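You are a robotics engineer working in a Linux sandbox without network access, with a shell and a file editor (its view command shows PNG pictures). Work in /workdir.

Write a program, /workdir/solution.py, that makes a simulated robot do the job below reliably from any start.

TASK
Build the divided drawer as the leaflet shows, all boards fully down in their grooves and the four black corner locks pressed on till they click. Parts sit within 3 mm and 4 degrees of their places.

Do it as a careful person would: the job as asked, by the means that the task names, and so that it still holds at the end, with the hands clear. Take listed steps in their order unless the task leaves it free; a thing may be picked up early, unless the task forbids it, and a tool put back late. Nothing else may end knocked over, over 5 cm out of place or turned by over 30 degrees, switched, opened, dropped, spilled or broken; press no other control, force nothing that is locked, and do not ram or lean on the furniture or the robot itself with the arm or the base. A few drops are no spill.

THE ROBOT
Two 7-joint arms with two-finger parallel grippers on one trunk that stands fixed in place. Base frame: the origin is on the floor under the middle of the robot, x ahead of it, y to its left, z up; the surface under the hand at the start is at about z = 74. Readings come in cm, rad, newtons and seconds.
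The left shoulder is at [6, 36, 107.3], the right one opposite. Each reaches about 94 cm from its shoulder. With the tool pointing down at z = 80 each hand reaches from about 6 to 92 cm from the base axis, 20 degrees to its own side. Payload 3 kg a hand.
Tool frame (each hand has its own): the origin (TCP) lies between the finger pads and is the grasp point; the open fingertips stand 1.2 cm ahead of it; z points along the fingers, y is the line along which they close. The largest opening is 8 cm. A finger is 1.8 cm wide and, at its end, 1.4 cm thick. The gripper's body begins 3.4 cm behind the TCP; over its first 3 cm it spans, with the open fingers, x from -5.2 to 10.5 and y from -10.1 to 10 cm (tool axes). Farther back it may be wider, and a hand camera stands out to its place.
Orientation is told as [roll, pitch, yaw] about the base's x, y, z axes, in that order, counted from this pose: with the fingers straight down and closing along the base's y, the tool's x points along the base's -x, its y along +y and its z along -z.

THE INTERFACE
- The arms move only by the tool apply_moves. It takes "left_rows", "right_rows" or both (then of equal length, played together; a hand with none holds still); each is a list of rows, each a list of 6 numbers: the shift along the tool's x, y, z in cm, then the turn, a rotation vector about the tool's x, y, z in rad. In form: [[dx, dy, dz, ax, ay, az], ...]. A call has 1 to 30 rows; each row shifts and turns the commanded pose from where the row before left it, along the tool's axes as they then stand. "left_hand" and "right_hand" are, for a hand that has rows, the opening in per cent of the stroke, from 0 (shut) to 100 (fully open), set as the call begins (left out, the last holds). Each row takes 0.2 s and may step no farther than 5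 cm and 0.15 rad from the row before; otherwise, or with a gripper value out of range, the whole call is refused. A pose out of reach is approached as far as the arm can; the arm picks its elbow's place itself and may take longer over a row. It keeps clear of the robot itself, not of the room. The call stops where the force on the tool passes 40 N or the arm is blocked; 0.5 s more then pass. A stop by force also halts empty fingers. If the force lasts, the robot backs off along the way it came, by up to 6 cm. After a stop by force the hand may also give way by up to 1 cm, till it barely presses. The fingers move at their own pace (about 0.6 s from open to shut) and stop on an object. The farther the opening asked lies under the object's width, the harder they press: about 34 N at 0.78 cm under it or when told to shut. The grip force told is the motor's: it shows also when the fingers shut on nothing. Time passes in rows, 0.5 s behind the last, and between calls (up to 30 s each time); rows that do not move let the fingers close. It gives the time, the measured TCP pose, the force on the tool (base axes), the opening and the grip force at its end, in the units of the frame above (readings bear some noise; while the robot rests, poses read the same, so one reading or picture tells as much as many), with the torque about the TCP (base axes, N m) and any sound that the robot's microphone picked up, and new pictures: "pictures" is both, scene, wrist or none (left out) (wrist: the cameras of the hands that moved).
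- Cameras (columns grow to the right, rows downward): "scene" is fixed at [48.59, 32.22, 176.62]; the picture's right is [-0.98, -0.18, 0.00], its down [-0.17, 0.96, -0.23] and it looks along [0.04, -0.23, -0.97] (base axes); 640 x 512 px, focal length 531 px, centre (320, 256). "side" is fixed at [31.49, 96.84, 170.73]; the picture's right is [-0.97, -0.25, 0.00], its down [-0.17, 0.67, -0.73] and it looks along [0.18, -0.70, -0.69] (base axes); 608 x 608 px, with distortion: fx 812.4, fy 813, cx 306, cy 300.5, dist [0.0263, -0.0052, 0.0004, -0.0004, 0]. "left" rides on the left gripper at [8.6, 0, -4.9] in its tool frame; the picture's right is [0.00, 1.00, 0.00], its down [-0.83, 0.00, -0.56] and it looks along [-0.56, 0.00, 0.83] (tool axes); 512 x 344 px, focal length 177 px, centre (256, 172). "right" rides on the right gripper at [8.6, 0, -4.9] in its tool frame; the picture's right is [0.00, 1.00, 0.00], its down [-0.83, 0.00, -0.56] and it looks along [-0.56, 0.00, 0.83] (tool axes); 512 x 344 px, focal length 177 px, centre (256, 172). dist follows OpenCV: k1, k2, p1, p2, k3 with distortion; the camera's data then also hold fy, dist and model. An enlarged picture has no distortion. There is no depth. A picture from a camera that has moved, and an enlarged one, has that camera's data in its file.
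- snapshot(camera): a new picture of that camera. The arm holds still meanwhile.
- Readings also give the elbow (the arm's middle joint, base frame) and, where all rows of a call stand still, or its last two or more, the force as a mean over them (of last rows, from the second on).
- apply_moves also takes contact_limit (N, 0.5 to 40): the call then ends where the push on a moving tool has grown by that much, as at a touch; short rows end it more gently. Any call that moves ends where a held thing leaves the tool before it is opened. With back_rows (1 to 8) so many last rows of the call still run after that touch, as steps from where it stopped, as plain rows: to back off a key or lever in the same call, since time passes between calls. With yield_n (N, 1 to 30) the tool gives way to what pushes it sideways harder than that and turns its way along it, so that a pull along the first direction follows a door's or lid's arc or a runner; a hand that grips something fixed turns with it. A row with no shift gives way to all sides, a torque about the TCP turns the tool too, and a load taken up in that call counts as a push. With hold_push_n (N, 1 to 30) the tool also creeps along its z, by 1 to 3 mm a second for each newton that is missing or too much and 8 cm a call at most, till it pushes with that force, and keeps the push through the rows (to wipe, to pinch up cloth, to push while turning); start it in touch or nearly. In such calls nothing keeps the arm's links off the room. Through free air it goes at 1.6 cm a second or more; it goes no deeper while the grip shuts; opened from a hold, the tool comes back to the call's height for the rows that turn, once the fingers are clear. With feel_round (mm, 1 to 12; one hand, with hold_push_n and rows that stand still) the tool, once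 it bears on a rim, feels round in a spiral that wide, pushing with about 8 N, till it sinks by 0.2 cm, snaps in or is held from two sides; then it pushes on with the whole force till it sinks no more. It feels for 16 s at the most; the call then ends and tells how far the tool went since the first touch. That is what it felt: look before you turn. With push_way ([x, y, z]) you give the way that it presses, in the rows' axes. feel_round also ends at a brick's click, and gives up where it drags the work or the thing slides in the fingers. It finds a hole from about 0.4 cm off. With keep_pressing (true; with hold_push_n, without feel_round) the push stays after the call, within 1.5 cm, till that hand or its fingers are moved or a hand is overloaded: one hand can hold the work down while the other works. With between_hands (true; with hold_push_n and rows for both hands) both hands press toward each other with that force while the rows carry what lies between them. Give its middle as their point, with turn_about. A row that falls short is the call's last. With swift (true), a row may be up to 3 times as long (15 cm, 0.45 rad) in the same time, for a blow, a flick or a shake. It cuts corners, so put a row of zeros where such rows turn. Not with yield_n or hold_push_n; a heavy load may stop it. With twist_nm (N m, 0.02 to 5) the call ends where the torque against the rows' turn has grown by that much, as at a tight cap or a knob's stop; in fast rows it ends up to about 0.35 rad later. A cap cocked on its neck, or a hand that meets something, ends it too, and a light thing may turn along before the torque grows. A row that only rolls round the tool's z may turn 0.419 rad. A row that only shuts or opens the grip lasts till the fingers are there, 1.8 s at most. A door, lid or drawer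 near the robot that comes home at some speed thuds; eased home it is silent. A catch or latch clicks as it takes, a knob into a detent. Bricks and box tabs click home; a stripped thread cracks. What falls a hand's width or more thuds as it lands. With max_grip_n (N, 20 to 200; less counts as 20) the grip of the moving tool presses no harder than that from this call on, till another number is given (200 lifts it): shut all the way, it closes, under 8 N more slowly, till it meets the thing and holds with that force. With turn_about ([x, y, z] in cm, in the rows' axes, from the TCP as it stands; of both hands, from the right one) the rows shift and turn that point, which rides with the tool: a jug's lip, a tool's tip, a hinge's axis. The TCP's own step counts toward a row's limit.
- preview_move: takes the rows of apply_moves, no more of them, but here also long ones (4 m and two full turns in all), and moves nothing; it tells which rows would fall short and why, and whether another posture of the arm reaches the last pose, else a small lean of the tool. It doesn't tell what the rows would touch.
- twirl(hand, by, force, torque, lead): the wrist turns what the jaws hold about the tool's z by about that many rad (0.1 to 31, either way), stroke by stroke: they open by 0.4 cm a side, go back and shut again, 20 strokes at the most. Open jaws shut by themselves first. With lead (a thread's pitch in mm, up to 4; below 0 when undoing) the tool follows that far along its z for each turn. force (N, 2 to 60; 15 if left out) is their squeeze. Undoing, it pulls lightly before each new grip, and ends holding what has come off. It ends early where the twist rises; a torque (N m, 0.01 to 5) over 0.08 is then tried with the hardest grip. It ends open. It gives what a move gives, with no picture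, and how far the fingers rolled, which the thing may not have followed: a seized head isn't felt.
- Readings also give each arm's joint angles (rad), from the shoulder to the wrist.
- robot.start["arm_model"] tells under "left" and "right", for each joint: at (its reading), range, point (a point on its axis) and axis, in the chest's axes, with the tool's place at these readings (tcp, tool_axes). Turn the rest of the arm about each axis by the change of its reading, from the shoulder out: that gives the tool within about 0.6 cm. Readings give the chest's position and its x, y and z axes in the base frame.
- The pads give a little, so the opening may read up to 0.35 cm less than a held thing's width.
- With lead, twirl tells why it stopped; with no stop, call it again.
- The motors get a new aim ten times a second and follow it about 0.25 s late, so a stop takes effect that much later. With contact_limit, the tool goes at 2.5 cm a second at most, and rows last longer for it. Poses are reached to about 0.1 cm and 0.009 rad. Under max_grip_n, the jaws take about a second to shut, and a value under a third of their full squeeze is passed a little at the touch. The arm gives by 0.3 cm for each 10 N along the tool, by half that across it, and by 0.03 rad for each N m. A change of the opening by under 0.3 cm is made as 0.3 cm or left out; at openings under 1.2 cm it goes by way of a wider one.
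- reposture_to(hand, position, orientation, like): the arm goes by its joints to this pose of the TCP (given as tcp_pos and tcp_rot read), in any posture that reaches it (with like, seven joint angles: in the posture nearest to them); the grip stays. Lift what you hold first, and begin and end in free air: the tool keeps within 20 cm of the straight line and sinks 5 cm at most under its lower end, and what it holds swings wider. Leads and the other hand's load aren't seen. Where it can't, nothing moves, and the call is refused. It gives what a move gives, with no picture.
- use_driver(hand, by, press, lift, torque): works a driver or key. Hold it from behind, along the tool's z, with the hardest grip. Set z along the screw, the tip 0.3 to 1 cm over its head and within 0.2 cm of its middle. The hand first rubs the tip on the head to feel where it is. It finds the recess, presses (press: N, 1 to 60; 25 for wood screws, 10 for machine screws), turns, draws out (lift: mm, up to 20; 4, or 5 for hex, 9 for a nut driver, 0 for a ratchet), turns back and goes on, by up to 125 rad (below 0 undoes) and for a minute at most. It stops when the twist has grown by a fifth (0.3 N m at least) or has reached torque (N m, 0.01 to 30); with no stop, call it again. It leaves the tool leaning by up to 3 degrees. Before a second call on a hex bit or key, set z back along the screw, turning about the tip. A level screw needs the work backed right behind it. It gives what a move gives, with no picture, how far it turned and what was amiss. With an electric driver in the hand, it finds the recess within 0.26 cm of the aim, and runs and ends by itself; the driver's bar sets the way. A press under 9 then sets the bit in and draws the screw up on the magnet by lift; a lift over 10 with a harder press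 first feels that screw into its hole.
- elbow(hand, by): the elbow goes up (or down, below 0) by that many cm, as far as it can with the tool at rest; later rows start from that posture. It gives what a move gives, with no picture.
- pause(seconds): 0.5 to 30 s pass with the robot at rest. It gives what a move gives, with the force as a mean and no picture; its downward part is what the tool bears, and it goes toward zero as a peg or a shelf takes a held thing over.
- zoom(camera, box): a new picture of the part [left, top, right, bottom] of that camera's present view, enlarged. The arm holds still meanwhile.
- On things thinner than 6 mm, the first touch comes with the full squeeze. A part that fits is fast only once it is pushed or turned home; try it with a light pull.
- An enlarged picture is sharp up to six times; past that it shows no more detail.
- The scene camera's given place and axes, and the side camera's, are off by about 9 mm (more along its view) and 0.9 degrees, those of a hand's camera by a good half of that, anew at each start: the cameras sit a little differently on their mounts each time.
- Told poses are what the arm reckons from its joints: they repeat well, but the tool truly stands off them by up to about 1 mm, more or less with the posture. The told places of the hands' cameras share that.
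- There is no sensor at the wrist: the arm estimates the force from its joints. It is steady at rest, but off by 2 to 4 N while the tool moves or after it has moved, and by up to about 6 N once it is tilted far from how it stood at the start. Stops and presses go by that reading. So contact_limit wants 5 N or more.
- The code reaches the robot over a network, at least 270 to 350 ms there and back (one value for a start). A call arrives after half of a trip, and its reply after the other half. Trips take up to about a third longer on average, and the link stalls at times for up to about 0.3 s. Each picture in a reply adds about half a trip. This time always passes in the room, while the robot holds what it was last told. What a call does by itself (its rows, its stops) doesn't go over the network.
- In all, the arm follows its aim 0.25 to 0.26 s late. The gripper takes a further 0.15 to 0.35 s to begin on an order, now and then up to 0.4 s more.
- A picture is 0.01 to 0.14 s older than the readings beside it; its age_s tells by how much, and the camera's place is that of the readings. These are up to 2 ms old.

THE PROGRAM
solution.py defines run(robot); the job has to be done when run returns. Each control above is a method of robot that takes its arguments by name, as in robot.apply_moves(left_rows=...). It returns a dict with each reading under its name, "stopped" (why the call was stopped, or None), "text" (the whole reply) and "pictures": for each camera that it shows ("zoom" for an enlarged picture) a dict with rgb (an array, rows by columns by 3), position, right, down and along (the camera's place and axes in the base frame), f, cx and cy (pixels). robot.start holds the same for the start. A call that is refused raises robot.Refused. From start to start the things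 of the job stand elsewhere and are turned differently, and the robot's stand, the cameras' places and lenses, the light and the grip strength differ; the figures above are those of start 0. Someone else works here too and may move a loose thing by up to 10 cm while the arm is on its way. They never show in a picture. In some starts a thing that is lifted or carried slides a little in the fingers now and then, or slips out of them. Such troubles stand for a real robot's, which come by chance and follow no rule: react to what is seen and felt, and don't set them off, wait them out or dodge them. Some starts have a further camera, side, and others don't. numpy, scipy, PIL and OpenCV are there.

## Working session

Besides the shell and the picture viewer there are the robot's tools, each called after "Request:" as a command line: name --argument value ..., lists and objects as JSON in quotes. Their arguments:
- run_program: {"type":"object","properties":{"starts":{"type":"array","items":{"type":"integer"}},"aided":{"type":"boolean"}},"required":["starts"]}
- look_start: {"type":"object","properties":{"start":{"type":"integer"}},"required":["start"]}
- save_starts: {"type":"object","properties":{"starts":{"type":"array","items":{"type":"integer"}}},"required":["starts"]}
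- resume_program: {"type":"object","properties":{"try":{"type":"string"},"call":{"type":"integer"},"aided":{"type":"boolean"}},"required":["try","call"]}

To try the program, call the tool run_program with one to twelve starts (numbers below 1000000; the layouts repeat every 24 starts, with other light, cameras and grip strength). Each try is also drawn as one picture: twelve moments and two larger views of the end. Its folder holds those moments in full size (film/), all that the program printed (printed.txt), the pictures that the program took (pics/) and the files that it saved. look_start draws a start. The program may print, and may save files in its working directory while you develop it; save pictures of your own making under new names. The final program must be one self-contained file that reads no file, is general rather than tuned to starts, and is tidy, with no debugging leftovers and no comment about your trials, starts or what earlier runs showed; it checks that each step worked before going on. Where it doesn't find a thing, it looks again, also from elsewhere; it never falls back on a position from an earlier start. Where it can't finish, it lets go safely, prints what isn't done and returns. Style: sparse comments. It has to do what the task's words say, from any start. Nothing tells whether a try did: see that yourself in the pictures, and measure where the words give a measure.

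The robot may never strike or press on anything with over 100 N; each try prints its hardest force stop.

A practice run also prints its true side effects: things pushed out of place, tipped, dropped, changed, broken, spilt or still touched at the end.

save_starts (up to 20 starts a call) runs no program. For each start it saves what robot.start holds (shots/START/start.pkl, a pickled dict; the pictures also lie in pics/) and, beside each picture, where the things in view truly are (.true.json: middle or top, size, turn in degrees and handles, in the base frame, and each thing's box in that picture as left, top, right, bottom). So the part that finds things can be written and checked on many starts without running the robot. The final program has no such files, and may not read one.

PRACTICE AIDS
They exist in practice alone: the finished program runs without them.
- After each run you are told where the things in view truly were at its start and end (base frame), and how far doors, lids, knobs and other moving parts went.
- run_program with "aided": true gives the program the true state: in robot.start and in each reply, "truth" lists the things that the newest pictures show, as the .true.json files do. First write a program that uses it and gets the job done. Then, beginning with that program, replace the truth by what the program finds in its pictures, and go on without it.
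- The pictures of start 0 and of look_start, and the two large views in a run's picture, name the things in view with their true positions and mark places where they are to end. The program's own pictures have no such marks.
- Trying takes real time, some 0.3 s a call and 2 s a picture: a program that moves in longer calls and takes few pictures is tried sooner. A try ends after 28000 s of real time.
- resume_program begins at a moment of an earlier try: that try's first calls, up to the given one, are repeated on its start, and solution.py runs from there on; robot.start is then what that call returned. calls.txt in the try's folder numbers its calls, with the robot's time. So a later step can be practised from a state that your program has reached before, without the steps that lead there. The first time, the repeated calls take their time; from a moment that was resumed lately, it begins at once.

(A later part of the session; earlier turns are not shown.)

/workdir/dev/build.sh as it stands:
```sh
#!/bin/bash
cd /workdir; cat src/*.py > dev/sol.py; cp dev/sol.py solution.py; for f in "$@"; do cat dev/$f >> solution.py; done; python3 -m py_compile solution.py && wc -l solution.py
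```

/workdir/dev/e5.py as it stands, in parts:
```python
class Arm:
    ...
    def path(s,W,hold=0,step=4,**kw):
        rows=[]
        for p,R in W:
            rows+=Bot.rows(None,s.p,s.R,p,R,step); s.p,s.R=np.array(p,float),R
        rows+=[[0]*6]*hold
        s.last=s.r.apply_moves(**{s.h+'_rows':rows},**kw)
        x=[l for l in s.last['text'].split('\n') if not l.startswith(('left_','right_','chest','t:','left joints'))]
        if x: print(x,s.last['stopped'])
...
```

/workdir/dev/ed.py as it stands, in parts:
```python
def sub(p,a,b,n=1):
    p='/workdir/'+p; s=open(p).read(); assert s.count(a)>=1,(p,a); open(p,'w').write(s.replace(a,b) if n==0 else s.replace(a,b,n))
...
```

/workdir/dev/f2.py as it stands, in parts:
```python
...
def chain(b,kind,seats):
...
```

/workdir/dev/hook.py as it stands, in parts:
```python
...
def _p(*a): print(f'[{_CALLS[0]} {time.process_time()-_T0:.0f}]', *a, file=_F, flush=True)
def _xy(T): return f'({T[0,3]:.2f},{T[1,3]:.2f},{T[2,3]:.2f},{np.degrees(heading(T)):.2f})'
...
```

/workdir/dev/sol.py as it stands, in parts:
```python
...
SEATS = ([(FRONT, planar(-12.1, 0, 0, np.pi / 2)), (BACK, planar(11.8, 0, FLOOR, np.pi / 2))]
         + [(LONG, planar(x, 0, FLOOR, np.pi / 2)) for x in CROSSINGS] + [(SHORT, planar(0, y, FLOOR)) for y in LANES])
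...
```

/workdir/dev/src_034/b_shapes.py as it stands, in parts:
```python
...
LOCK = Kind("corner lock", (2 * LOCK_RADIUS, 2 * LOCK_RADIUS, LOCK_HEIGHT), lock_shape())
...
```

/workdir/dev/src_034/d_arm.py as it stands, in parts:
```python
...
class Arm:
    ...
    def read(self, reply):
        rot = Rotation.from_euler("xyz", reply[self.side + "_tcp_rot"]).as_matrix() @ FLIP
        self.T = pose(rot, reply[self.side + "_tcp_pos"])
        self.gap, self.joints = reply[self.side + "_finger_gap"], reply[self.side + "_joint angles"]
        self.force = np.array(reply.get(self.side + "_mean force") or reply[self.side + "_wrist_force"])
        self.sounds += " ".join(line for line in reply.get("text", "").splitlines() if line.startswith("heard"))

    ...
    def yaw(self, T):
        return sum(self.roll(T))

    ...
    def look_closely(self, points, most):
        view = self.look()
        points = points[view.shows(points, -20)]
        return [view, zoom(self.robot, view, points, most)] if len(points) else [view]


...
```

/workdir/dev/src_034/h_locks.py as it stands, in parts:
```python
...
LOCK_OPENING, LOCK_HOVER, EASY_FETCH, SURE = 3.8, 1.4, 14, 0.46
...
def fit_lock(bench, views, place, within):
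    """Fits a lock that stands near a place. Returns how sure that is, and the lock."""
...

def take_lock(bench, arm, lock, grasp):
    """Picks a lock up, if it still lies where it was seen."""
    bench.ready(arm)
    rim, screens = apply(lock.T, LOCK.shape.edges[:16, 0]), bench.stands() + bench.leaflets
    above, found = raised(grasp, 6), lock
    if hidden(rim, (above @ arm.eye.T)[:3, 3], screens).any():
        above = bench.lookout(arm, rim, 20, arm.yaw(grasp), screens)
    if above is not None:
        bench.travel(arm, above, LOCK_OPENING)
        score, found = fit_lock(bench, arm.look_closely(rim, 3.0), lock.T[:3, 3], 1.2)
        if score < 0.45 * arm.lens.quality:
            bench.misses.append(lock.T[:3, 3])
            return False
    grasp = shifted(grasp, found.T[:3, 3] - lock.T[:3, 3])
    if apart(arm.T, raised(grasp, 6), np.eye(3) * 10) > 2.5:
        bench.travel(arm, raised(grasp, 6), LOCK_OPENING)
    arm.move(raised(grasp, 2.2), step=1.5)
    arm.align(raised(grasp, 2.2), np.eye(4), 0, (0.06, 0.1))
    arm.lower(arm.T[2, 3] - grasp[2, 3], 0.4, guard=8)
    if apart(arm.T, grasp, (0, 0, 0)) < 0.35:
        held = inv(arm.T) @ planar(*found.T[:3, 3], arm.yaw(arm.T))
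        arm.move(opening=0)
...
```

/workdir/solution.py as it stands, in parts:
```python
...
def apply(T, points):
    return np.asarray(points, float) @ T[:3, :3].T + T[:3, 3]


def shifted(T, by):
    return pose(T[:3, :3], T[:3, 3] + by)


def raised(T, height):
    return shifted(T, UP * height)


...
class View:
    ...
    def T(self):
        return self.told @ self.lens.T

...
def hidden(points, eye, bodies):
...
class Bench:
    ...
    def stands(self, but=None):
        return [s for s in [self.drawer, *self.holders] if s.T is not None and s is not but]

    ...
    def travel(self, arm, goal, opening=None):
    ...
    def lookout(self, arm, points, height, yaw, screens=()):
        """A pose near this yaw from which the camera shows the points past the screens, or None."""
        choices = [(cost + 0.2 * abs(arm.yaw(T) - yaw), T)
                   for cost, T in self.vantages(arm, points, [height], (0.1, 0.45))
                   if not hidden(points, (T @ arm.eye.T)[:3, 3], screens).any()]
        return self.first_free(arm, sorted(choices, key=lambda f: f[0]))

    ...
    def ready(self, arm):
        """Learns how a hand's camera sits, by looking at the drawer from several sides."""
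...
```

```bash
cd /workdir && grep -E "^\[(2[2-5][0-9]) " runs/036_start203/trace.txt | cut -c1-210 | grep -v "pic " | head -50; echo; grep -E "^\[(23[3-9]|24[0-2]) " runs/036_start204/trace.txt | cut -c1-330 | grep -v "pic "; grep -n -A48 "^def build" src/g_fallen.py; sed -n 1,135p src/d_arm.py | grep -n -B3 -A12 "Lost"
```

```text
[220 71] guarded -1.6 went [-0.04  0.03 -1.27] z 82.02 F [-2.5   0.08  8.72] gap 2.05 STOP
[221 71] guarded -0.25 went [ 0.01 -0.02 -0.01] z 82.01 F [-0.97  0.25  6.85] gap 2.05 
[222 71] guarded -0.25 went [ 0.   -0.01  0.  ] z 82.01 F [-3.09  0.92 10.41] gap 2.05 
[223 71] guarded -0.25 went [ 0.01  0.   -0.01] z 82.0 F [-5.77  1.61 15.57] gap 2.05 
[224 71] guarded -0.25 went [ 0.02  0.   -0.01] z 81.99 F [-7.52  2.   18.96] gap 2.05 
[225 71] guarded -0.25 went [ 0.04 -0.02 -0.03] z 81.96 F [-10.08   2.7   23.42] gap 2.05 
[226 71]   ! apply_moves None ['heard: snap'] {'left_wrist_force': [-10.9, 2.7, 24.9]}
[226 71] guarded -0.25 went [-0.04  0.01 -0.19] z 81.77 F [-11.19   2.85  24.84] gap 2.05 
[229 71] press_lock True
[229 75] PLAN lock right (71.38,-24.35,74.00,0.00) grasp (71.70,-23.90,75.67,-126.00) tilt 0.55 stud (11.8, 14.05) (57.50,32.87,81.94,48.00) slack 4.1 3.1 cost 4.1
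[235 75] fit_lock [ 71.376 -24.352  74.003] 0.52 (71.42,-24.39,74.03,0.00)
[236 75] align 0.68 -3/-7,-7 slack 4.3
[237 75] guarded -2.11 went [-0.04  0.09 -2.07] z 75.73 F [ 1.31 -1.4   0.38] gap 3.8 
[238 75] guarded 0 went [ 0.01 -0.01  0.01] z 75.74 F [ 1.27 -1.39  0.39] gap 0.0 
[240 75] take_lock False 3.8
[242 75] spots scene [[86.9, 18.8], [84.6, -9.7], [76.9, -16.2], [38.6, 19.0], [48.9, 6.0], [35.1, 42.8], [99.9, -11.2], [80.6, 14.0], [26.6, 0.8], [24.4, 6.0]]
[243 75] fit_lock [86.896 18.776 74.   ] 0.61 (87.07,18.81,74.00,0.00)
[244 75] fit_lock [84.646 -9.724 74.   ] 0.63 (84.76,-9.85,74.00,0.00)
[245 76] fit_lock [ 76.896 -16.224  74.   ] 0.63 (77.13,-16.46,74.00,0.00)
[245 79] PLAN lock right (77.13,-16.46,74.00,0.00) grasp (76.81,-16.17,75.64,-42.00) tilt 0.45 stud (11.8, 14.05) (57.59,32.97,81.92,48.00) slack 9.7 1.9 cost 5.3
[250 79] fit_lock [ 77.132 -16.456  74.002] 0.59 (77.18,-16.45,74.03,0.00)
[251 79] align 0.27 -1/-3,-3 slack 10.1
[252 79] guarded -2.17 went [ 0.04  0.02 -2.18] z 75.66 F [-0.01 -0.15  0.6 ] gap 3.8 
[253 79] guarded 0 went [0.01 0.   0.01] z 75.67 F [ 0.02 -0.24  0.71] gap 2.11 
[254 79] take_lock True 2.11
[255 79] joints right [0.627, 1.304, 0.614, 0.869, -0.848, 0.709, -2.721] [57.76 33.02 83.17]
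[257 79] gauge_lock [0. 0. 0.] 0.29
[257 80] track drawer True [-0.001 -0.129  0.027 -0.003  0.004  0.001] 0.95
[259 80] align 0.61 -14/-1,-1 -3/5,5 0/-3,-3 slack 2.0

[233 96] joints right [-0.124, 1.164, 0.668, 1.171, -0.819, 0.686, -2.897] [ 83.9  -10.6   83.23]
[235 96] gauge_lock [0. 0. 0.] 0.39
[235 96] track drawer True [ 0.106  0.169  0.01   0.001 -0.003 -0.003] 1.05
[236 96] align 0.79 9/-1,-1 4/4,4 slack 4.5
[237 96]   ! apply_moves stopped in row 8 (right hand): the force on the tool changed by as much as was asked; the commanded pose now lies on the row's line, as far along as the tool got ['heard: snap'] {'right_wrist_force': [3.0, -0.7, -0.6]}
[237 96] guarded -1.6 went [ 0.02  0.04 -1.27] z 81.87 F [ 3.  -0.7 -0.6] gap 2.06 STOP
[240 96] press_lock True
[240 118] PLAN lock left (54.52,-4.11,74.00,0.00) grasp (54.37,-4.11,75.53,-0.00) tilt 0.2 stud (11.8, 14.05) (84.23,17.67,81.81,-18.00) slack 14.2 3.9 cost 5.8
511:def build(bench, kind, seat, fetch=fetch_board):
512-    """Seats a board, and sees to it wherever it may fall."""
513-    drawer, seats = bench.drawer, [seat, seat @ planar(0, 0, 0, np.pi)][:1 + kind.reversible]
514-    lost = None
515-    for _ in range(12):
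516-        try:
517-            if lost is not None:
518-                T, lost = seek_board(bench, kind, lost, seats), None
519-                if any(is_down(kind, inv(drawer.T @ place) @ T) for place in seats):
520-                    return drawer.add(kind, seat)
521-                bench.fallen.append(Fallen(kind, T))
522-            fallen = any(board.kind is kind for board in bench.fallen)
523-            arm = (fetch_fallen if fallen else fetch)(bench, kind, seats)
524-            if arm is not None:
525-                place = min(seats, key=lambda T: seating(bench, arm, kind, drawer.T @ T @ inv(arm.load.T)))
526-                insert_board(bench, arm, place, fallen)
527-                inspect_board(bench, arm, kind, place)
528-                return drawer.add(kind, seat)
529-        except Lost as loss:
530-            lost = loss.T
531-        except Stuck:
532-            for arm in bench.arms:
533-                if arm.load:
534-                    lost = put_back(bench, arm)
535-    raise Trouble(f"the {kind.name} doesn't get fully down")
536-
537-
1-# ---------------------------------------------------------------- the arms
2-
3:class Lost(Trouble):
4-    """A part isn't where it should be. T is the pose at which it was last known."""
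5-
6-    def __init__(self, kind, T):
7-        super().__init__(f"the {kind.name} got lost")
8-        self.kind, self.T = kind, T
9-
10-
11-class Stuck(Trouble):
12-    """A hand, or what it holds, doesn't get to a pose."""
13-
14-
15-class Arm:
--
105-            self.read(reply)
106-            if self.load is not None and self.gap < self.load.kind.thickness - 0.45 - 0.15 * (self.load.kind is LOCK):
107-                load, self.load = self.load, None
108:                raise Lost(load.kind, self.T @ load.T)
109-            if reply["stopped"]:
110-                return reply["stopped"]
111-        return None
112-
113-    def lower(self, by, step, guard=None):
114-        return self.move(raised(self.T, -by), step=step, guard=guard)
115-
116-    def twisted(self):
117-        return abs(self.joints[2]) > 1.2 and self.T[2, 2] < -0.85
118-
119-    def straighten(self):
120-        """Brings the elbow back on top, with the tool at the gate or, if need be, farther out."""
```

```bash
cd /workdir && grep -n "raise Lost" src/*.py; sed -n 92,112p src/d_arm.py; sed -n 40,52p runs/036_start203/trace.txt | cut -c1-170; grep -n -B14 "LOST" runs/036_start204/trace.txt | cut -c1-170 | grep -v pic; sed -n 75,100p dev/hook.py | cut -c1-200; cat dev/lockoff.py
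```

```text
src/d_arm.py:108:                raise Lost(load.kind, self.T @ load.T)
src/f_boards.py:275:        raise Lost(kind, drawer.T @ seat)
src/f_boards.py:286:        raise Lost(kind, stand.T @ slot)
src/g_fallen.py:348:    raise Lost(board.kind, shifted(board.T, (arm.T - start)[:3, 3] * (1, 1, 0)))
src/g_fallen.py:360:        raise Lost(kind, board.T)
src/g_fallen.py:378:    raise Lost(kind, board.T)
    def reaches(self, *poses):
        reply = self.robot.preview_move(**{self.side + "_rows": self.rows(poses, 10.0)[:30]})
        return self.side + " hand would fall short" not in reply

    def move(self, *poses, opening=None, step=4.0, guard=None, **options):
        """Goes through the poses. Returns why it was stopped, if it was."""
        rows = self.rows(poses, step) + [[0.0] * 6] * (2 if poses else 1)
        if guard is not None:
            options["contact_limit"] = guard
        if opening is not None:
            options[self.side + "_hand"] = float(np.clip(100 * opening / self.STROKE, 0, 100))
        for first in range(0, len(rows), 30):
            reply = self.robot.apply_moves(**{self.side + "_rows": rows[first:first + 30]}, **options)
            self.read(reply)
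            if self.load is not None and self.gap < self.load.kind.thickness - 0.45 - 0.15 * (self.load.kind is LOCK):
                load, self.load = self.load, None
                raise Lost(load.kind, self.T @ load.T)
            if reply["stopped"]:
                return reply["stopped"]
        return None

[62 41] guarded -2.99 went [-0.02  0.   -2.98] z 78.45 F [0.9  1.29 2.02] gap 1.9 
[63 41] guarded 0 went [0. 0. 0.] z 78.45 F [0.99 1.3  2.24] gap 1.2 
[63 41] grip [-5.898  0.     2.083] gap 1.2
[67 42] gauge 2 0.08 [-0.022 -0.042 -0.028  0.     0.001 -0.002] 0.79
[67 42] track drawer True [ 0.067  0.067  0.065 -0.001  0.    -0.001] 0.92
[67 42] pic 8 track
[68 42] align 0.85 12/-1,-9 -4/-2,-7 slack 16.7
[69 42] guarded -2.93 went [-0.03  0.05 -3.02] z 82.88 F [-0.26 -2.22 -0.6 ] gap 1.2 
[71 43] gauge 2 0.04 [-0.025 -0.003 -0.019  0.     0.001  0.002] 0.77
[72 43] guarded -4.71 went [ 0.08 -0.12 -4.13] z 78.75 F [ 0.7  0.9 -0.3] gap 1.2 STOP
[76 43] INSPECT back down
[76 44] PLAN long divider left holder slot [ 0.   -5.95] hold [-4.7   0.    3.55] tilt 0.2 camx -1 slack 12.1 25.1 cost 1.4
[78 44] track holder True [-0.014  0.012 -0.011 -0.    -0.002 -0.001] 0.96
10-[16 29] PLAN front left holder slot [0.   5.85] hold [ 4.9 -0.   4.7] tilt 0.33 camx 1 slack 5.6 15.8 cost 0.5
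11-[19 29] track holder True [-0.031  0.024  0.003  0.001  0.001  0.   ] 1.07
13-[20 29] align 0.31 0/0,-3 slack 5.6
14-[21 29] guarded -3.03 went [ 0.03 -0.01 -3.09] z 79.15 F [-0.87  1.7   1.78] gap 3.13 
15-[22 29] guarded 0 went [0.01 0.   0.01] z 79.16 F [-0.75  1.92  2.17] gap 1.8 
16-[22 29] grip [-6.166  0.     2.801] gap 1.8
17-[26 30] gauge 2 0.12 [ 0.008 -0.056 -0.054  0.001  0.002 -0.003] 0.74
18-[26 30] track drawer True [ 0.006  0.015 -0.03   0.     0.001  0.   ] 0.93
20-[29 30] align 0.87 -8/-20,-9 1/-9,2 -2/10,-8 -3/-6,7 slack 16.5
21-[30 30] guarded -2.32 went [ 0.    0.07 -2.32] z 83.79 F [ 0.52  0.3  -2.95] gap 1.8 
22-[32 31] gauge 2 0.06 [-0.042  0.006  0.029  0.    -0.001  0.001] 0.75
23-[33 31] guarded -5.7 went [ 0.12 -0.12 -5.13] z 78.66 F [-2.5  3.4 -1.2] gap 1.8 STOP
24:[37 31] LOST front (60.15,3.28,73.98,92.77) build g
_wrap(_G, 'inspect_board', _ib)
def _ga(r, p, load, views):
    d = apart(r, load.T, [(13, 0, 0), (-13, 0, 0)]); vs = [from_tool(v) for v in views]; b = [Body(load.kind.shape, r)]
    _p('gauge', len(views), round(d, 2), untwist(inv(load.T) @ r), round(agreement(mark(vs, b)), 2))
    if d > .3: _save('gauge', vs, b)
_wrap(_G, 'gauge_board', _ga)
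_wrap(Bench, 'travel', lambda r, p, s, arm, *a, **k: abs(arm.joints[2]) > .6 and _p('joints', arm.side, arm.joints, arm.T[:3, 3]))
_wrap(Arm, 'straighten', lambda r, p, s: abs(p[2]) > 1.2 and _p('STRAIGHTEN', s.side, p, s.joints), lambda s: list(s.joints))
def _fl(r, p, b, views, place, within):
    _p('fit_lock', np.array(place), round(r[0], 2), _xy(r[1].T)); _save('lock', views, [r[1]])
_wrap(_G, 'fit_lock', _fl)
_wrap(_G, 'dark_spots', lambda r, p, b, v: _p('spots', v.camera, r[:10, :2].round(1).tolist()))
_wrap(_G, 'easiest_fetch', lambda r, p, *a: _p('PLAN lock', *((r.arm.side, _xy(r.lock.T), 'grasp', _xy(r.grasp), 'tilt', round(float(np.arcsin(r.grasp[2, 0])), 2), 'stud', r.stud, _xy(r.put), 'slack',
_wrap(_G, 'easiest_sweep', lambda r, p, b, pics: _p('RESCUE sweep', [_xy(l.T) for l in b.locks], *((r.arm.side, _hd(r.hold), _xy(r.put), r.stroke.round(1), round(r.cost, 1)) if r else ['NONE'])))
_wrap(_G, 'take_lock', lambda r, p, b, arm, *a: _p('take_lock', r, arm.gap))
_wrap(_G, 'press_lock', lambda r, p, b, arm, *a: _p('press_lock', r))
def _gl(r, p, load, views):
    vs = [from_tool(v) for v in views]; _p('gauge_lock', untwist(inv(load.T) @ r)[:3], round(agreement(mark(vs, [Body(LOCK.shape, r)])), 2))
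    if r is not load.T: _save('gaugelock', vs, [Body(LOCK.shape, r)])
_wrap(_G, 'gauge_lock', _gl)
def _truth(c, kind):
    seen = {}
    for p in _LOG[-4:]:
        tr = p['truth']; tr = tr['things'] if isinstance(tr, dict) else tr or []
        for t in tr:
            if t['name'].endswith(kind.name): seen[tuple(t['centre'])] = t

# ======================= deliberate offsets of the lock
import random
SEATS[:] = SEATS[:1]
_RND = random.Random(3); _OFF = {}
def gauge_lock(load, views):
    if load not in _OFF:
        a, r = _RND.uniform(0, 6.28), (0.15, 0.25, 0.35, 0.5)[len(_OFF) % 4]; _OFF[load] = 1; _p('OFFSET', r, round(a, 1))
        return load.T @ planar(r * np.cos(a), r * np.sin(a))
    return load.T
_wrap(Arm, 'move', lambda r, p, s, *a, **k: 'feel_round' in k and _p('feel', r, [l for l in _LAST[0]['text'].splitlines() if 'felt' in l or 'feel' in l or 'heard' in l or 'sank' in l]))
```

```bash
cd /workdir && sed -n 205,290p src/f_boards.py; grep -A8 "LOST" runs/036_start204/trace.txt runs/036_start203/trace.txt | cut -d/ -f3- | cut -c10-170 | grep -v "pic "
```

```text
            views += close_views(arm)
        held = gauge_board(load, views)
    load.T = held
    return bench.track(arm, bench.drawer, views)


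def tipped(arm):
    """Measures the held board anew. Returns by what angle its end at +x has risen in the fingers."""
    before, arm.load.T = arm.load.T, gauge_board(arm.load, close_views(arm))
    return (inv(before) @ arm.load.T)[2, 0]


def insert_board(bench, arm, seat, in_doubt):
    """Lowers the held board into its grooves and lets it go."""
    drawer, kind = bench.drawer, arm.load.kind
    ends, bias, caught = board_ends(kind), 0.0, 0

    def heights():
        return apply(arm.T @ arm.load.T, ends)[:, 2] - drawer.T[2, 3]

    for _ in range(6):
        bench.travel(arm, drawer.T @ levelled(seat, HOVER) @ inv(arm.load.T))
        if not measure_both(bench, arm, in_doubt):
            continue
        place, hold = drawer.level() @ levelled(seat, 0) @ planar(bias, 0), inv(arm.load.T)
        if apart(arm.T @ arm.load.T, raised(place, HOVER), ends) > 1.0:
            bench.travel(arm, raised(place, HOVER) @ hold)
        low = caught or max((-1, 1), key=lambda end: arm.slack(place @ way_in(kind, end)[0][0] @ hold))
        way, inside = way_in(kind, low)
        arm.align(place @ way[0] @ hold, arm.load.T, kind.length, (0.04 if kind is FRONT else 0.06, 0.08))
        stopped = arm.move(*(place @ T @ hold for T in way[1:]), step=0.3, guard=7)
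        slip = tipped(arm)
        if not stopped and abs(slip) < 0.035:
            arm.move(*(raised(place @ inside @ hold, z) for z in (RIM - 2.1, seat[2, 3] - 0.6)), step=0.25, guard=9)
            if heights().max() > seat[2, 3] + 0.4:
                slip = tipped(arm)
            if heights().max() < RIM - 2:
                arm.lower(-0.1, 0.2)
                arm.release(kind.thickness + FINGER_ROOM)
                return
        if abs(slip) > 0.02 and kind is not FRONT:
            caught = np.sign(slip)
            bias = np.clip(bias - 0.1 * caught, -0.3, 0.3)
        arm.lower(heights().min() - HOVER - 0.5, 1.0)
        in_doubt = True
    raise Stuck(f"the {kind.name} doesn't go into its grooves")


def is_down(kind, T):
    """Tells whether a board with this pose against its seat is fully down in its grooves."""
    off = apply(T, [(x, 0, z) for x, _, _ in board_ends(kind) for z in (0, kind.height)]) - [
        (x, 0, z) for x, _, _ in board_ends(kind) for z in (0, kind.height)]
    return abs(off).max() < 0.55


def inspect_board(bench, arm, kind, seat):
    """Looks from the side whether a board that was let go in its grooves is fully down."""
    drawer, above = bench.drawer, raised(arm.T, 7)
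    arm.move(above, bench.aside(arm, above, (-11, 11, -7, 7)), step=2.0)
    views = [arm.look()]
    drawer.T = home_in(views, drawer.shape, drawer.T, [Body(kind.shape, drawer.T @ seat)], within=0.3)[1]
    frames = [drawer.T @ raised(seat, 2.8) @ twist([0, 0, 0, 0, a, 0]) for a in span(0.3, 0.02)]
    grid, found = (span(0.45, 0.15), [0], span(2.7, 0.15)), []
    for guess in [drawer.T @ seat] + search(views, kind.shape, frames, grid, 0.15, 3):
        body = Body(kind.shape, guess, [0.1, 0.04, 0.2, 0.005, 0.015, 0.003])
        score = fit(views, [body], [drawer], reach=(0.2, 0.15, 0.1, 0.06))
        down = is_down(kind, inv(drawer.T @ seat) @ body.T)
        found.append((score + 0.12 * down, down))
    score, down = max(found)
    if score < 0.45 * arm.lens.quality or not down:
        raise Lost(kind, drawer.T @ seat)


def take_board(bench, carry):
    """Draws a board out of its stand. Returns the arm that holds it, or None if the stand has moved."""
    arm, stand, (kind, slot), known = carry.arm, carry.stand, carry.board, carry.stand.T
    held = grip_board(bench, carry)
    if held is None and apart(stand.T, known, board_ends(kind)) > 1:
        return None
    stand.remove(carry.board)
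    if held is None:
        raise Lost(kind, stand.T @ slot)
    arm.load = Load(kind, held, arm.T)
    arm.lower(-RIM if stand is bench.drawer else -2.5, 0.8)
    return arm

:[37 31] LOST front (60.15,3.28,73.98,92.77) build g
-[46 38] fallen_pose 4 score 81.4 [59.5  3.5 77.1] yaw 90 tilt 0 pitch 0 last [60.1  3.3 74. ]
-[46 38]    truth drawer front [59.5, 3.5, 77.1] yaw -90.0 tilt 0 ERR 0.03
-[46 39] PLAN front left drawer slot [-12.1   0. ] hold [ 4.9 -0.   4.7] tilt 0.33 camx 1 slack 15.7 19.0 cost 0.0
-[48 39] track drawer True [-0.017  0.025  0.003 -0.001  0.     0.001] 0.99
-[49 39] align 0.28 2/1,2 slack 16.0
-[50 39] guarded -2.96 went [ 0.02  0.   -2.95] z 78.72 F [-1.78  0.89  0.63] gap 3.1 

:[49 34] LOST front (50.68,5.90,74.03,137.33) build g
-[58 41] fallen_pose 4 score 87.4 [50.2  5.7 77.1] yaw 135 tilt 0 pitch 0 last [50.7  5.9 74. ]
-[58 41]    truth drawer front [50.2, 5.7, 77.1] yaw -45.0 tilt 0 ERR 0.03
-[58 41] PLAN back left holder slot [0.   1.15] hold [ 4.9 -0.   3.9] tilt 0.33 camx 1 slack 7.4 15.3 cost 0.7
-[60 41] track holder True [-0.006  0.022 -0.013 -0.001  0.002 -0.001] 1.06
-[61 41] align 0.5 -1/5,-2 slack 6.4
-[62 41] guarded -2.99 went [-0.02  0.   -2.98] z 78.45 F [0.9  1.29 2.02] gap 1.9 
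```

```bash
cd /workdir && grep -c "INSPECT" runs/03[2346]_*/trace.txt | awk -F: '{s+=$2} END{print s" inspections passed"}'; grep "LOST" runs/03[2346]_*/trace.txt | cut -d/ -f2- | cut -c1-130; sed -n 68,75p dev/hook.py | cut -c1-220; grep -B4 "LOST" runs/036_start203/trace.txt | cut -c1-150; ls runs/036_start204/*.jpg | head -12
```

```text
168 inspections passed
032_start92/trace.txt:[186 66] LOST short divider (67.43,-19.89,82.57,4.48) travel g
032_start94/trace.txt:[45 37] LOST front (60.52,-6.48,74.07,90.19) build g
032_start95/trace.txt:[122 46] LOST long divider (66.54,-20.85,82.42,-1.75) travel g
033_start121/trace.txt:[80 38] LOST long divider (65.57,27.18,77.04,0.37) lower g
033_start126/trace.txt:[86 43] LOST long divider (47.55,-31.01,82.58,89.12) travel g
034_start131/trace.txt:[227 87] LOST short divider (77.80,-5.63,82.52,48.71) travel g
036_start203/trace.txt:[49 34] LOST front (50.68,5.90,74.03,137.33) build g
036_start204/trace.txt:[37 31] LOST front (60.15,3.28,73.98,92.77) build g
def _gb0(b, c): _p('PLAN', c.board[0].name, c.arm.side, c.stand.name, 'slot', c.board[1][:2, 3], 'hold', c.hold[:3, 3], 'tilt', round(float(np.arcsin(c.hold[2, 0])), 2), 'camx', round(c.hold[0, 0]), 'slack', round(c.arm.
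_wrap(_G, 'grip_board', lambda r, p, b, c: _p('grip', None if r is None else r[:3, 3], 'gap', c.arm.gap), _gb0)
_wrap(_G, 'slide_drawer', lambda r, p, b, pull: _p('slid', pull, untwist(inv(b.drawer.home) @ b.drawer.T)))
def _ib(r, p, b, arm, kind, seat):
    _p('INSPECT', kind.name, 'down')
_LV = [None]
_wrap(Arm, 'look', lambda r, p, s: _LV.__setitem__(0, r))
_wrap(_G, 'inspect_board', _ib)
[41 33] align 0.74 3/-23,-24 -3/0,0 slack 24.4
[42 33] guarded -2.28 went [-0.06  0.11 -2.22] z 83.89 F [ 1.47 -2.28 -0.61] gap 1.81 
[44 34] gauge 2 0.05 [-0.005  0.034 -0.004  0.001 -0.    -0.001] 0.74
[45 34] guarded -5.76 went [ 0.16 -0.06 -5.16] z 78.73 F [ 1.3 -0.4  0.1] gap 1.81 STOP
[49 34] LOST front (50.68,5.90,74.03,137.33) build g
runs/036_start204/d000_survey.jpg
runs/036_start204/d001_cal.jpg
runs/036_start204/d002_survey.jpg
runs/036_start204/d003_track.jpg
runs/036_start204/d004_track.jpg
runs/036_start204/d005_fallen.jpg
runs/036_start204/d006_track.jpg
runs/036_start204/d007_track.jpg
runs/036_start204/d008_track.jpg
runs/036_start204/d009_track.jpg
runs/036_start204/d010_track.jpg
runs/036_start204/d011_track.jpg
```

```bash
cd /workdir && cp solution.py /tmp/hooked.py && cp runs/035_start200/solution.py dev/final_035.py && python3 - <<'EOF'
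exec(open('dev/ed.py').read())
old = open('src/h_locks.py').read()
a = old.index('def take_lock('); b = old.index('    grasp = shifted(grasp, found.T[:3, 3] - lock.T[:3, 3])')
new = '''def sight_lock(bench, arm, lock, grasp):
    """Measures a lock anew, from over its grasp or else from farther off. Returns None if it isn't there."""
    rim, screens = apply(lock.T, LOCK.shape.edges[:, 0]), bench.stands() + bench.leaflets
    found = lock
    for near in (True, False):
        above = raised(grasp, 6) if near else bench.lookout(arm, rim, 20, arm.yaw(grasp), screens)
        if above is None and not near:
            above = bench.lookout(arm, rim[:16], 20, arm.yaw(grasp), screens)
        if above is not None and not hidden(rim[:16], (above @ arm.eye.T)[:3, 3], screens).any():
            bench.travel(arm, above, LOCK_OPENING)
            score, found = fit_lock(bench, arm.look_closely(rim[:16], 3.0), lock.T[:3, 3], 1.2)
            if score > 0.45 * arm.lens.quality:
                return found
            found = None
    return found


def take_lock(bench, arm, lock, grasp):
    """Picks a lock up, if it still lies where it was seen."""
    bench.ready(arm)
    found = sight_lock(bench, arm, lock, grasp)
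    if found is None:
        bench.misses.append(lock.T[:3, 3])
        return False
'''
open('src/h_locks.py', 'w').write(old[:a] + new + old[b:])
sub('src/d_arm.py', '''                load, self.load = self.load, None
                raise Lost''', '''                load, self.load = self.load, None
                print(f"The {load.kind.name} slipped out of the {self.side} hand.")
                raise Lost''')
EOF
grep -n -A8 "def outline" src/b_shapes.py; dev/build.sh; python3 -c "
import sys; sys.path.insert(0,'dev'); from sol import *
print(LOCK.shape.edges.shape, LOCK.shape.edges[:,0,2])"
```

```text
43:def outline(corners, z):
44-    return [[(*a, z), (*b, z)] for a, b in zip(corners, corners[1:] + corners[:1])]
45-
46-
47-def uprights(corners, z0, z1):
48-    return [[(*c, z0), (*c, z1)] for c in corners]
49-
50-
51-def block(x0, x1, y0, y1, z0, z1):
2383 solution.py
(32, 2, 3) [1.25 1.25 1.25 1.25 1.25 1.25 1.25 1.25 1.25 1.25 1.25 1.25 1.25 1.25
 1.25 1.25 0.16 0.16 0.16 0.16 0.16 0.16 0.16 0.16 0.16 0.16 0.16 0.16
 0.16 0.16 0.16 0.16]
```

```bash
cd /workdir && python3 - <<'EOF'
old = open('src/h_locks.py').read()
a = old.index('def sight_lock('); b = old.index('def take_lock(')
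new = '''def sight_lock(bench, arm, lock, grasp):
    """Measures a lock anew, from over its grasp or else from farther off. Returns None if it isn't there."""
    screens, known = bench.stands() + bench.leaflets, lock
    top, foot = np.split(apply(lock.T, LOCK.shape.edges[:, 0]), 2)
    farther = (bench.lookout(arm, rim, 20, arm.yaw(grasp), screens) for rim in (foot, top))
    for above in itertools.chain([raised(grasp, 6)], farther):
        if above is not None and not hidden(top, (above @ arm.eye.T)[:3, 3], screens).any():
            bench.travel(arm, above, LOCK_OPENING)
            score, found = fit_lock(bench, arm.look_closely(top, 3.0), lock.T[:3, 3], 1.2)
            if score > 0.45 * arm.lens.quality:
                return found
            known = None
    return known


'''
open('src/h_locks.py', 'w').write(old[:a] + new + old[b:])
EOF
cat > dev/secondlook.py <<'EOF'

# ======================= the first close look at each lock is made to fail
SEATS[:] = SEATS[:1]
_FIRST = [0]
_sl, _fl2 = sight_lock, fit_lock
def sight_lock(bench, arm, lock, grasp):
    _FIRST[0] = 1
    try: r = _sl(bench, arm, lock, grasp)
    finally: _FIRST[0] = 0
    _p('SIGHT', None if r is None else ('unseen' if r is lock else _xy(r.T))); return r
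def fit_lock(bench, views, place, within):
    r = _fl2(bench, views, place, within)
    if _FIRST[0]: _FIRST[0] = 0; _p('FORCED MISS'); return 0.0, r[1]
    return r
EOF
dev/build.sh hook.py secondlook.py
```

```text
2533 solution.py
```

Request:
run_program --starts '[202,204,209,140]' --aided true

```text
start 202: the program ran to its end; ended at 475 s after 196 calls; force stops 0; side effects: none; picture: runs/037_start202/film.png
truly, at the start (base frame, cm): drawer front middle [53.9, 30.2, 77.6], turned -178.0 degrees; drawer back middle [54.1, 24.6, 77.2], turned -178.0 degrees; long divider middle [54.3, 20.9, 76.8], turned 2.0 degrees; long divider middle [54.4, 17.5, 76.8], turned 2.0 degrees; long divider middle [54.0, -24.1, 76.8], turned -2.0 degrees; short divider middle [53.9, -27.6, 76.8], turned -2.0 degrees; short divider middle [53.8, -31.1, 76.8], turned -2.0 degrees; short divider middle [53.6, -34.6, 76.8], turned -2.0 degrees; corner lock middle [41.0, -20.1, 74.6], turned -139.0 degrees; corner lock middle [37.7, -31.9, 74.6], turned -121.0 degrees; corner lock middle [73.6, -35.6, 74.6], turned 41.0 degrees; corner lock middle [67.0, -19.2, 74.6], turned -87.0 degrees; narrow board holder middle [53.8, -29.4, 74.9], turned -92.0 degrees; wide board holder middle [54.2, 23.4, 74.9], turned -88.0 degrees; drawer base middle [58.2, -1.4, 77.4], turned -90.0 degrees; blue valve middle [68.0, -43.5, 76.7], turned -90.0 degrees
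truly, at the end (base frame, cm): drawer front middle [44.4, -1.6, 77.1], turned -90.0 degrees; drawer back middle [54.1, 24.6, 77.2], turned -178.0 degrees; long divider middle [54.3, 20.9, 76.8], turned 2.0 degrees; long divider middle [54.4, 17.5, 76.8], turned 2.0 degrees; long divider middle [54.0, -24.1, 76.8], turned -2.0 degrees; short divider middle [53.9, -27.6, 76.8], turned -2.0 degrees; short divider middle [53.8, -31.1, 76.8], turned -2.0 degrees; short divider middle [53.6, -34.6, 76.8], turned -2.0 degrees; corner lock middle [46.6, -15.5, 80.9], turned -67.0 degrees; corner lock middle [69.3, 12.2, 80.9], turned 5.0 degrees; corner lock middle [69.2, -15.8, 80.9], turned -13.0 degrees; corner lock middle [46.7, 12.1, 80.9], turned 94.0 degrees
truly, parts that move: jack crank turns from 0 (shut) to 5400 (open) degrees: -0 at the start, -0 to -0 on the way, -0 at the end

start 204: the program ran to its end; ended at 435 s after 165 calls; force stops 0; side effects: none; picture: runs/037_start204/film.png
truly, at the start (base frame, cm): drawer front middle [73.2, 35.9, 77.6], turned 178.0 degrees; drawer back middle [73.0, 30.2, 77.2], turned 178.0 degrees; long divider middle [72.9, 26.5, 76.8], turned -2.0 degrees; long divider middle [72.8, 23.1, 76.8], turned -2.0 degrees; long divider middle [69.3, -18.5, 76.8], turned 6.0 degrees; short divider middle [69.7, -22.0, 76.8], turned 6.0 degrees; short divider middle [70.1, -25.5, 76.8], turned 6.0 degrees; short divider middle [70.5, -29.0, 76.8], turned 6.0 degrees; corner lock middle [56.7, -4.2, 74.6], turned -129.0 degrees; corner lock middle [54.2, -24.6, 74.6], turned -76.0 degrees; corner lock middle [55.1, -10.5, 74.6], turned -130.0 degrees; corner lock middle [87.6, -28.9, 74.6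], turned 125.0 degrees; narrow board holder middle [69.9, -23.8, 74.9], turned -84.0 degrees; wide board holder middle [73.0, 29.0, 74.9], turned -92.0 degrees; drawer base middle [73.3, 3.6, 77.4], turned -90.0 degrees; blue valve middle [83.0, -38.5, 76.7], turned -90.0 degrees
truly, at the end (base frame, cm): drawer front middle [59.4, 3.5, 77.1], turned -90.0 degrees; drawer back middle [73.0, 30.2, 77.2], turned 178.0 degrees; long divider middle [72.9, 26.5, 76.8], turned -2.0 degrees; long divider middle [72.8, 23.1, 76.8], turned -2.0 degrees; long divider middle [69.3, -18.5, 76.8], turned 6.0 degrees; short divider middle [69.7, -22.0, 76.8], turned 6.0 degrees; short divider middle [70.1, -25.5, 76.8], turned 6.0 degrees; short divider middle [70.5, -29.0, 76.8], turned 6.0 degrees; corner lock middle [84.3, 17.5, 80.9], turned -147.0 degrees; corner lock middle [84.3, -10.5, 80.9], turned -71.0 degrees; corner lock middle [61.7, 17.3, 80.9], turned -129.0 degrees; corner lock middle [61.7, -10.3, 80.9], turned 106.0 degrees

start 209: the program ran to its end; ended at 354 s after 133 calls; force stops 0; side effects: none; picture: runs/037_start209/film.png
truly, at the start (base frame, cm): drawer front middle [44.8, 31.0, 77.6], turned -137.0 degrees; drawer back middle [48.7, 26.9, 77.2], turned -137.0 degrees; long divider middle [51.2, 24.2, 76.8], turned 43.0 degrees; long divider middle [53.5, 21.7, 76.8], turned 43.0 degrees; long divider middle [75.1, -9.8, 76.8], turned 46.0 degrees; short divider middle [77.6, -12.2, 76.8], turned 46.0 degrees; short divider middle [80.2, -14.6, 76.8], turned 46.0 degrees; short divider middle [82.7, -17.0, 76.8], turned 46.0 degrees; corner lock middle [55.5, -14.7, 74.6], turned -52.0 degrees; corner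 lock middle [52.7, -9.9, 74.6], turned -150.0 degrees; corner lock middle [90.3, -17.5, 74.6], turned -26.0 degrees; corner lock middle [70.5, -28.8, 74.6], turned 123.0 degrees; wide board holder middle [49.5, 26.0, 74.9], turned -47.0 degrees; narrow board holder middle [78.9, -13.4, 74.9], turned -44.0 degrees; drawer base middle [63.4, 4.9, 77.4], turned -45.0 degrees; drawer leaflet middle [90.1, 21.9, 87.3], turned -46.0 degrees
truly, at the end (base frame, cm): drawer front middle [53.7, -4.9, 77.1], turned -45.0 degrees; drawer back middle [48.7, 26.9, 77.2], turned -137.0 degrees; long divider middle [51.2, 24.2, 76.8], turned 43.0 degrees; long divider middle [53.5, 21.7, 76.8], turned 43.0 degrees; long divider middle [75.1, -9.8, 76.8], turned 46.0 degrees; short divider middle [77.6, -12.2, 76.8], turned 46.0 degrees; short divider middle [80.2, -14.6, 76.8], turned 46.0 degrees; short divider middle [82.7, -17.0, 76.8], turned 46.0 degrees; corner lock middle [81.3, 2.6, 80.9], turned 52.0 degrees; corner lock middle [61.7, 22.6, 80.9], turned -13.0 degrees; corner lock middle [90.3, -17.5, 74.6], turned -26.0 degrees; corner lock middle [65.0, -13.1, 80.9], turned 44.0 degrees; jack crank middle [23.9, 66.4, 72.5], turned to -0.0 degrees (shut 0.0, open 5400.0); jack table middle [33.9, 76.4, 75.0], slid to -0.0 (shut 0.0, open 30.0)
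truly, parts that move: jack crank turns from 0 (shut) to 5400 (open) degrees: -0 at the start, -0 to -0 on the way, -0 at the end; jack table slides from 0 (shut) to 300 (open) mm: -0 at the start, -0 to -0 on the way, -0 at the end
Not done: no hand can bring a lock to its stud. Parts not fitted: {'corner lock': 1}

start 140: the program ran to its end; ended at 420 s after 164 calls; force stops 0; side effects: none; picture: runs/037_start140/film.png
truly, at the start (base frame, cm): drawer front middle [67.8, 30.1, 77.6], turned -180.0 degrees; drawer back middle [67.9, 24.4, 77.2], turned -180.0 degrees; long divider middle [67.9, 20.7, 76.8], turned 0.0 degrees; long divider middle [67.9, 17.3, 76.8], turned 0.0 degrees; long divider middle [67.1, -20.4, 76.8], turned 5.0 degrees; short divider middle [67.4, -23.9, 76.8], turned 5.0 degrees; short divider middle [67.7, -27.4, 76.8], turned 5.0 degrees; short divider middle [68.0, -30.9, 76.8], turned 5.0 degrees; corner lock middle [52.1, -30.1, 74.6], turned -161.0 degrees; corner lock middle [51.0, -3.0, 74.6], turned 2.0 degrees; corner lock middle [86.0, -35.1, 74.6], turned 104.0 degrees; corner lock middle [54.3, -35.8, 74.6], turned 116.0 degrees; wide board holder middle [67.9, 23.2, 74.9], turned -90.0 degrees; narrow board holder middle [67.6, -25.6, 74.9], turned -85.0 degrees; blue valve middle [78.0, -43.5, 76.7], turned -90.0 degrees; drawer base middle [68.3, -1.4, 77.4], turned -90.0 degrees
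truly, at the end (base frame, cm): drawer front middle [54.4, -1.4, 77.1], turned -90.0 degrees; drawer back middle [67.9, 24.4, 77.2], turned -180.0 degrees; long divider middle [67.9, 20.7, 76.8], turned 0.0 degrees; long divider middle [67.9, 17.3, 76.8], turned 0.0 degrees; long divider middle [67.1, -20.4, 76.8], turned 5.0 degrees; short divider middle [67.4, -23.9, 76.8], turned 5.0 degrees; short divider middle [67.7, -27.4, 76.8], turned 5.0 degrees; short divider middle [68.0, -30.9, 76.8], turned 5.0 degrees; corner lock middle [56.8, -15.2, 80.9], turned 170.0 degrees; corner lock middle [56.6, 12.4, 80.9], turned -87.0 degrees; corner lock middle [79.4, -15.2, 80.9], turned -100.0 degrees; corner lock middle [79.2, 12.8, 80.9], turned 26.0 degrees
truly, parts that move: jack crank turns from 0 (shut) to 5400 (open) degrees: -0 at the start, -0 to -0 on the way, -0 at the end
```

```bash
cd /workdir && for d in runs/037_*; do echo "== $d"; grep -E "FORCED|SIGHT|take_lock|RESCUE|PLAN lock NONE|STUCK|LOST" -B1 $d/trace.txt | grep -E "fit_lock|FORCED|SIGHT|take_lock|RESCUE|NONE|STUCK|LOST" | sed -E 's/^\[[0-9 ]+\] //; s/fit_lock \[[^]]*\] ([0-9.-]+).*/\1/; s/SIGHT \(.*/seen/; s/take_lock (True|False).*/\1 |/; s/FORCED MISS/x/' | tr '\n' ' ' | cut -c1-700; echo; done
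```

```text
== runs/037_start140
x seen True | x seen True | x seen True | x seen True | 

== runs/037_start202
x seen True | x seen True | x seen True | x seen True | 

== runs/037_start204
x seen True | x seen True | x seen True | x seen True | 

== runs/037_start209
x seen True | x seen True | x seen True | RESCUE sweep ['(90.13,-17.60,74.00,0.00)'] NONE 
```

```bash
cd /workdir && dev/build.sh && cp -r src dev/src_038 && cp solution.py dev/final_038.py && md5sum solution.py && awk 'length>120' solution.py | wc -l && grep -nE "print\(|open\(|truth|_wrap|_p\(" solution.py
```

```text
2381 solution.py
dc80cf48ffebde590046dc9361653bcd  solution.py
0
747:                print(f"The {load.kind.name} slipped out of the {self.side} hand.")
2374:        print(f"Not done: {trouble}. Parts not fitted: {dict(missing)}")
2381:            print(f"The {arm.side} hand isn't clear: {trouble}")
```

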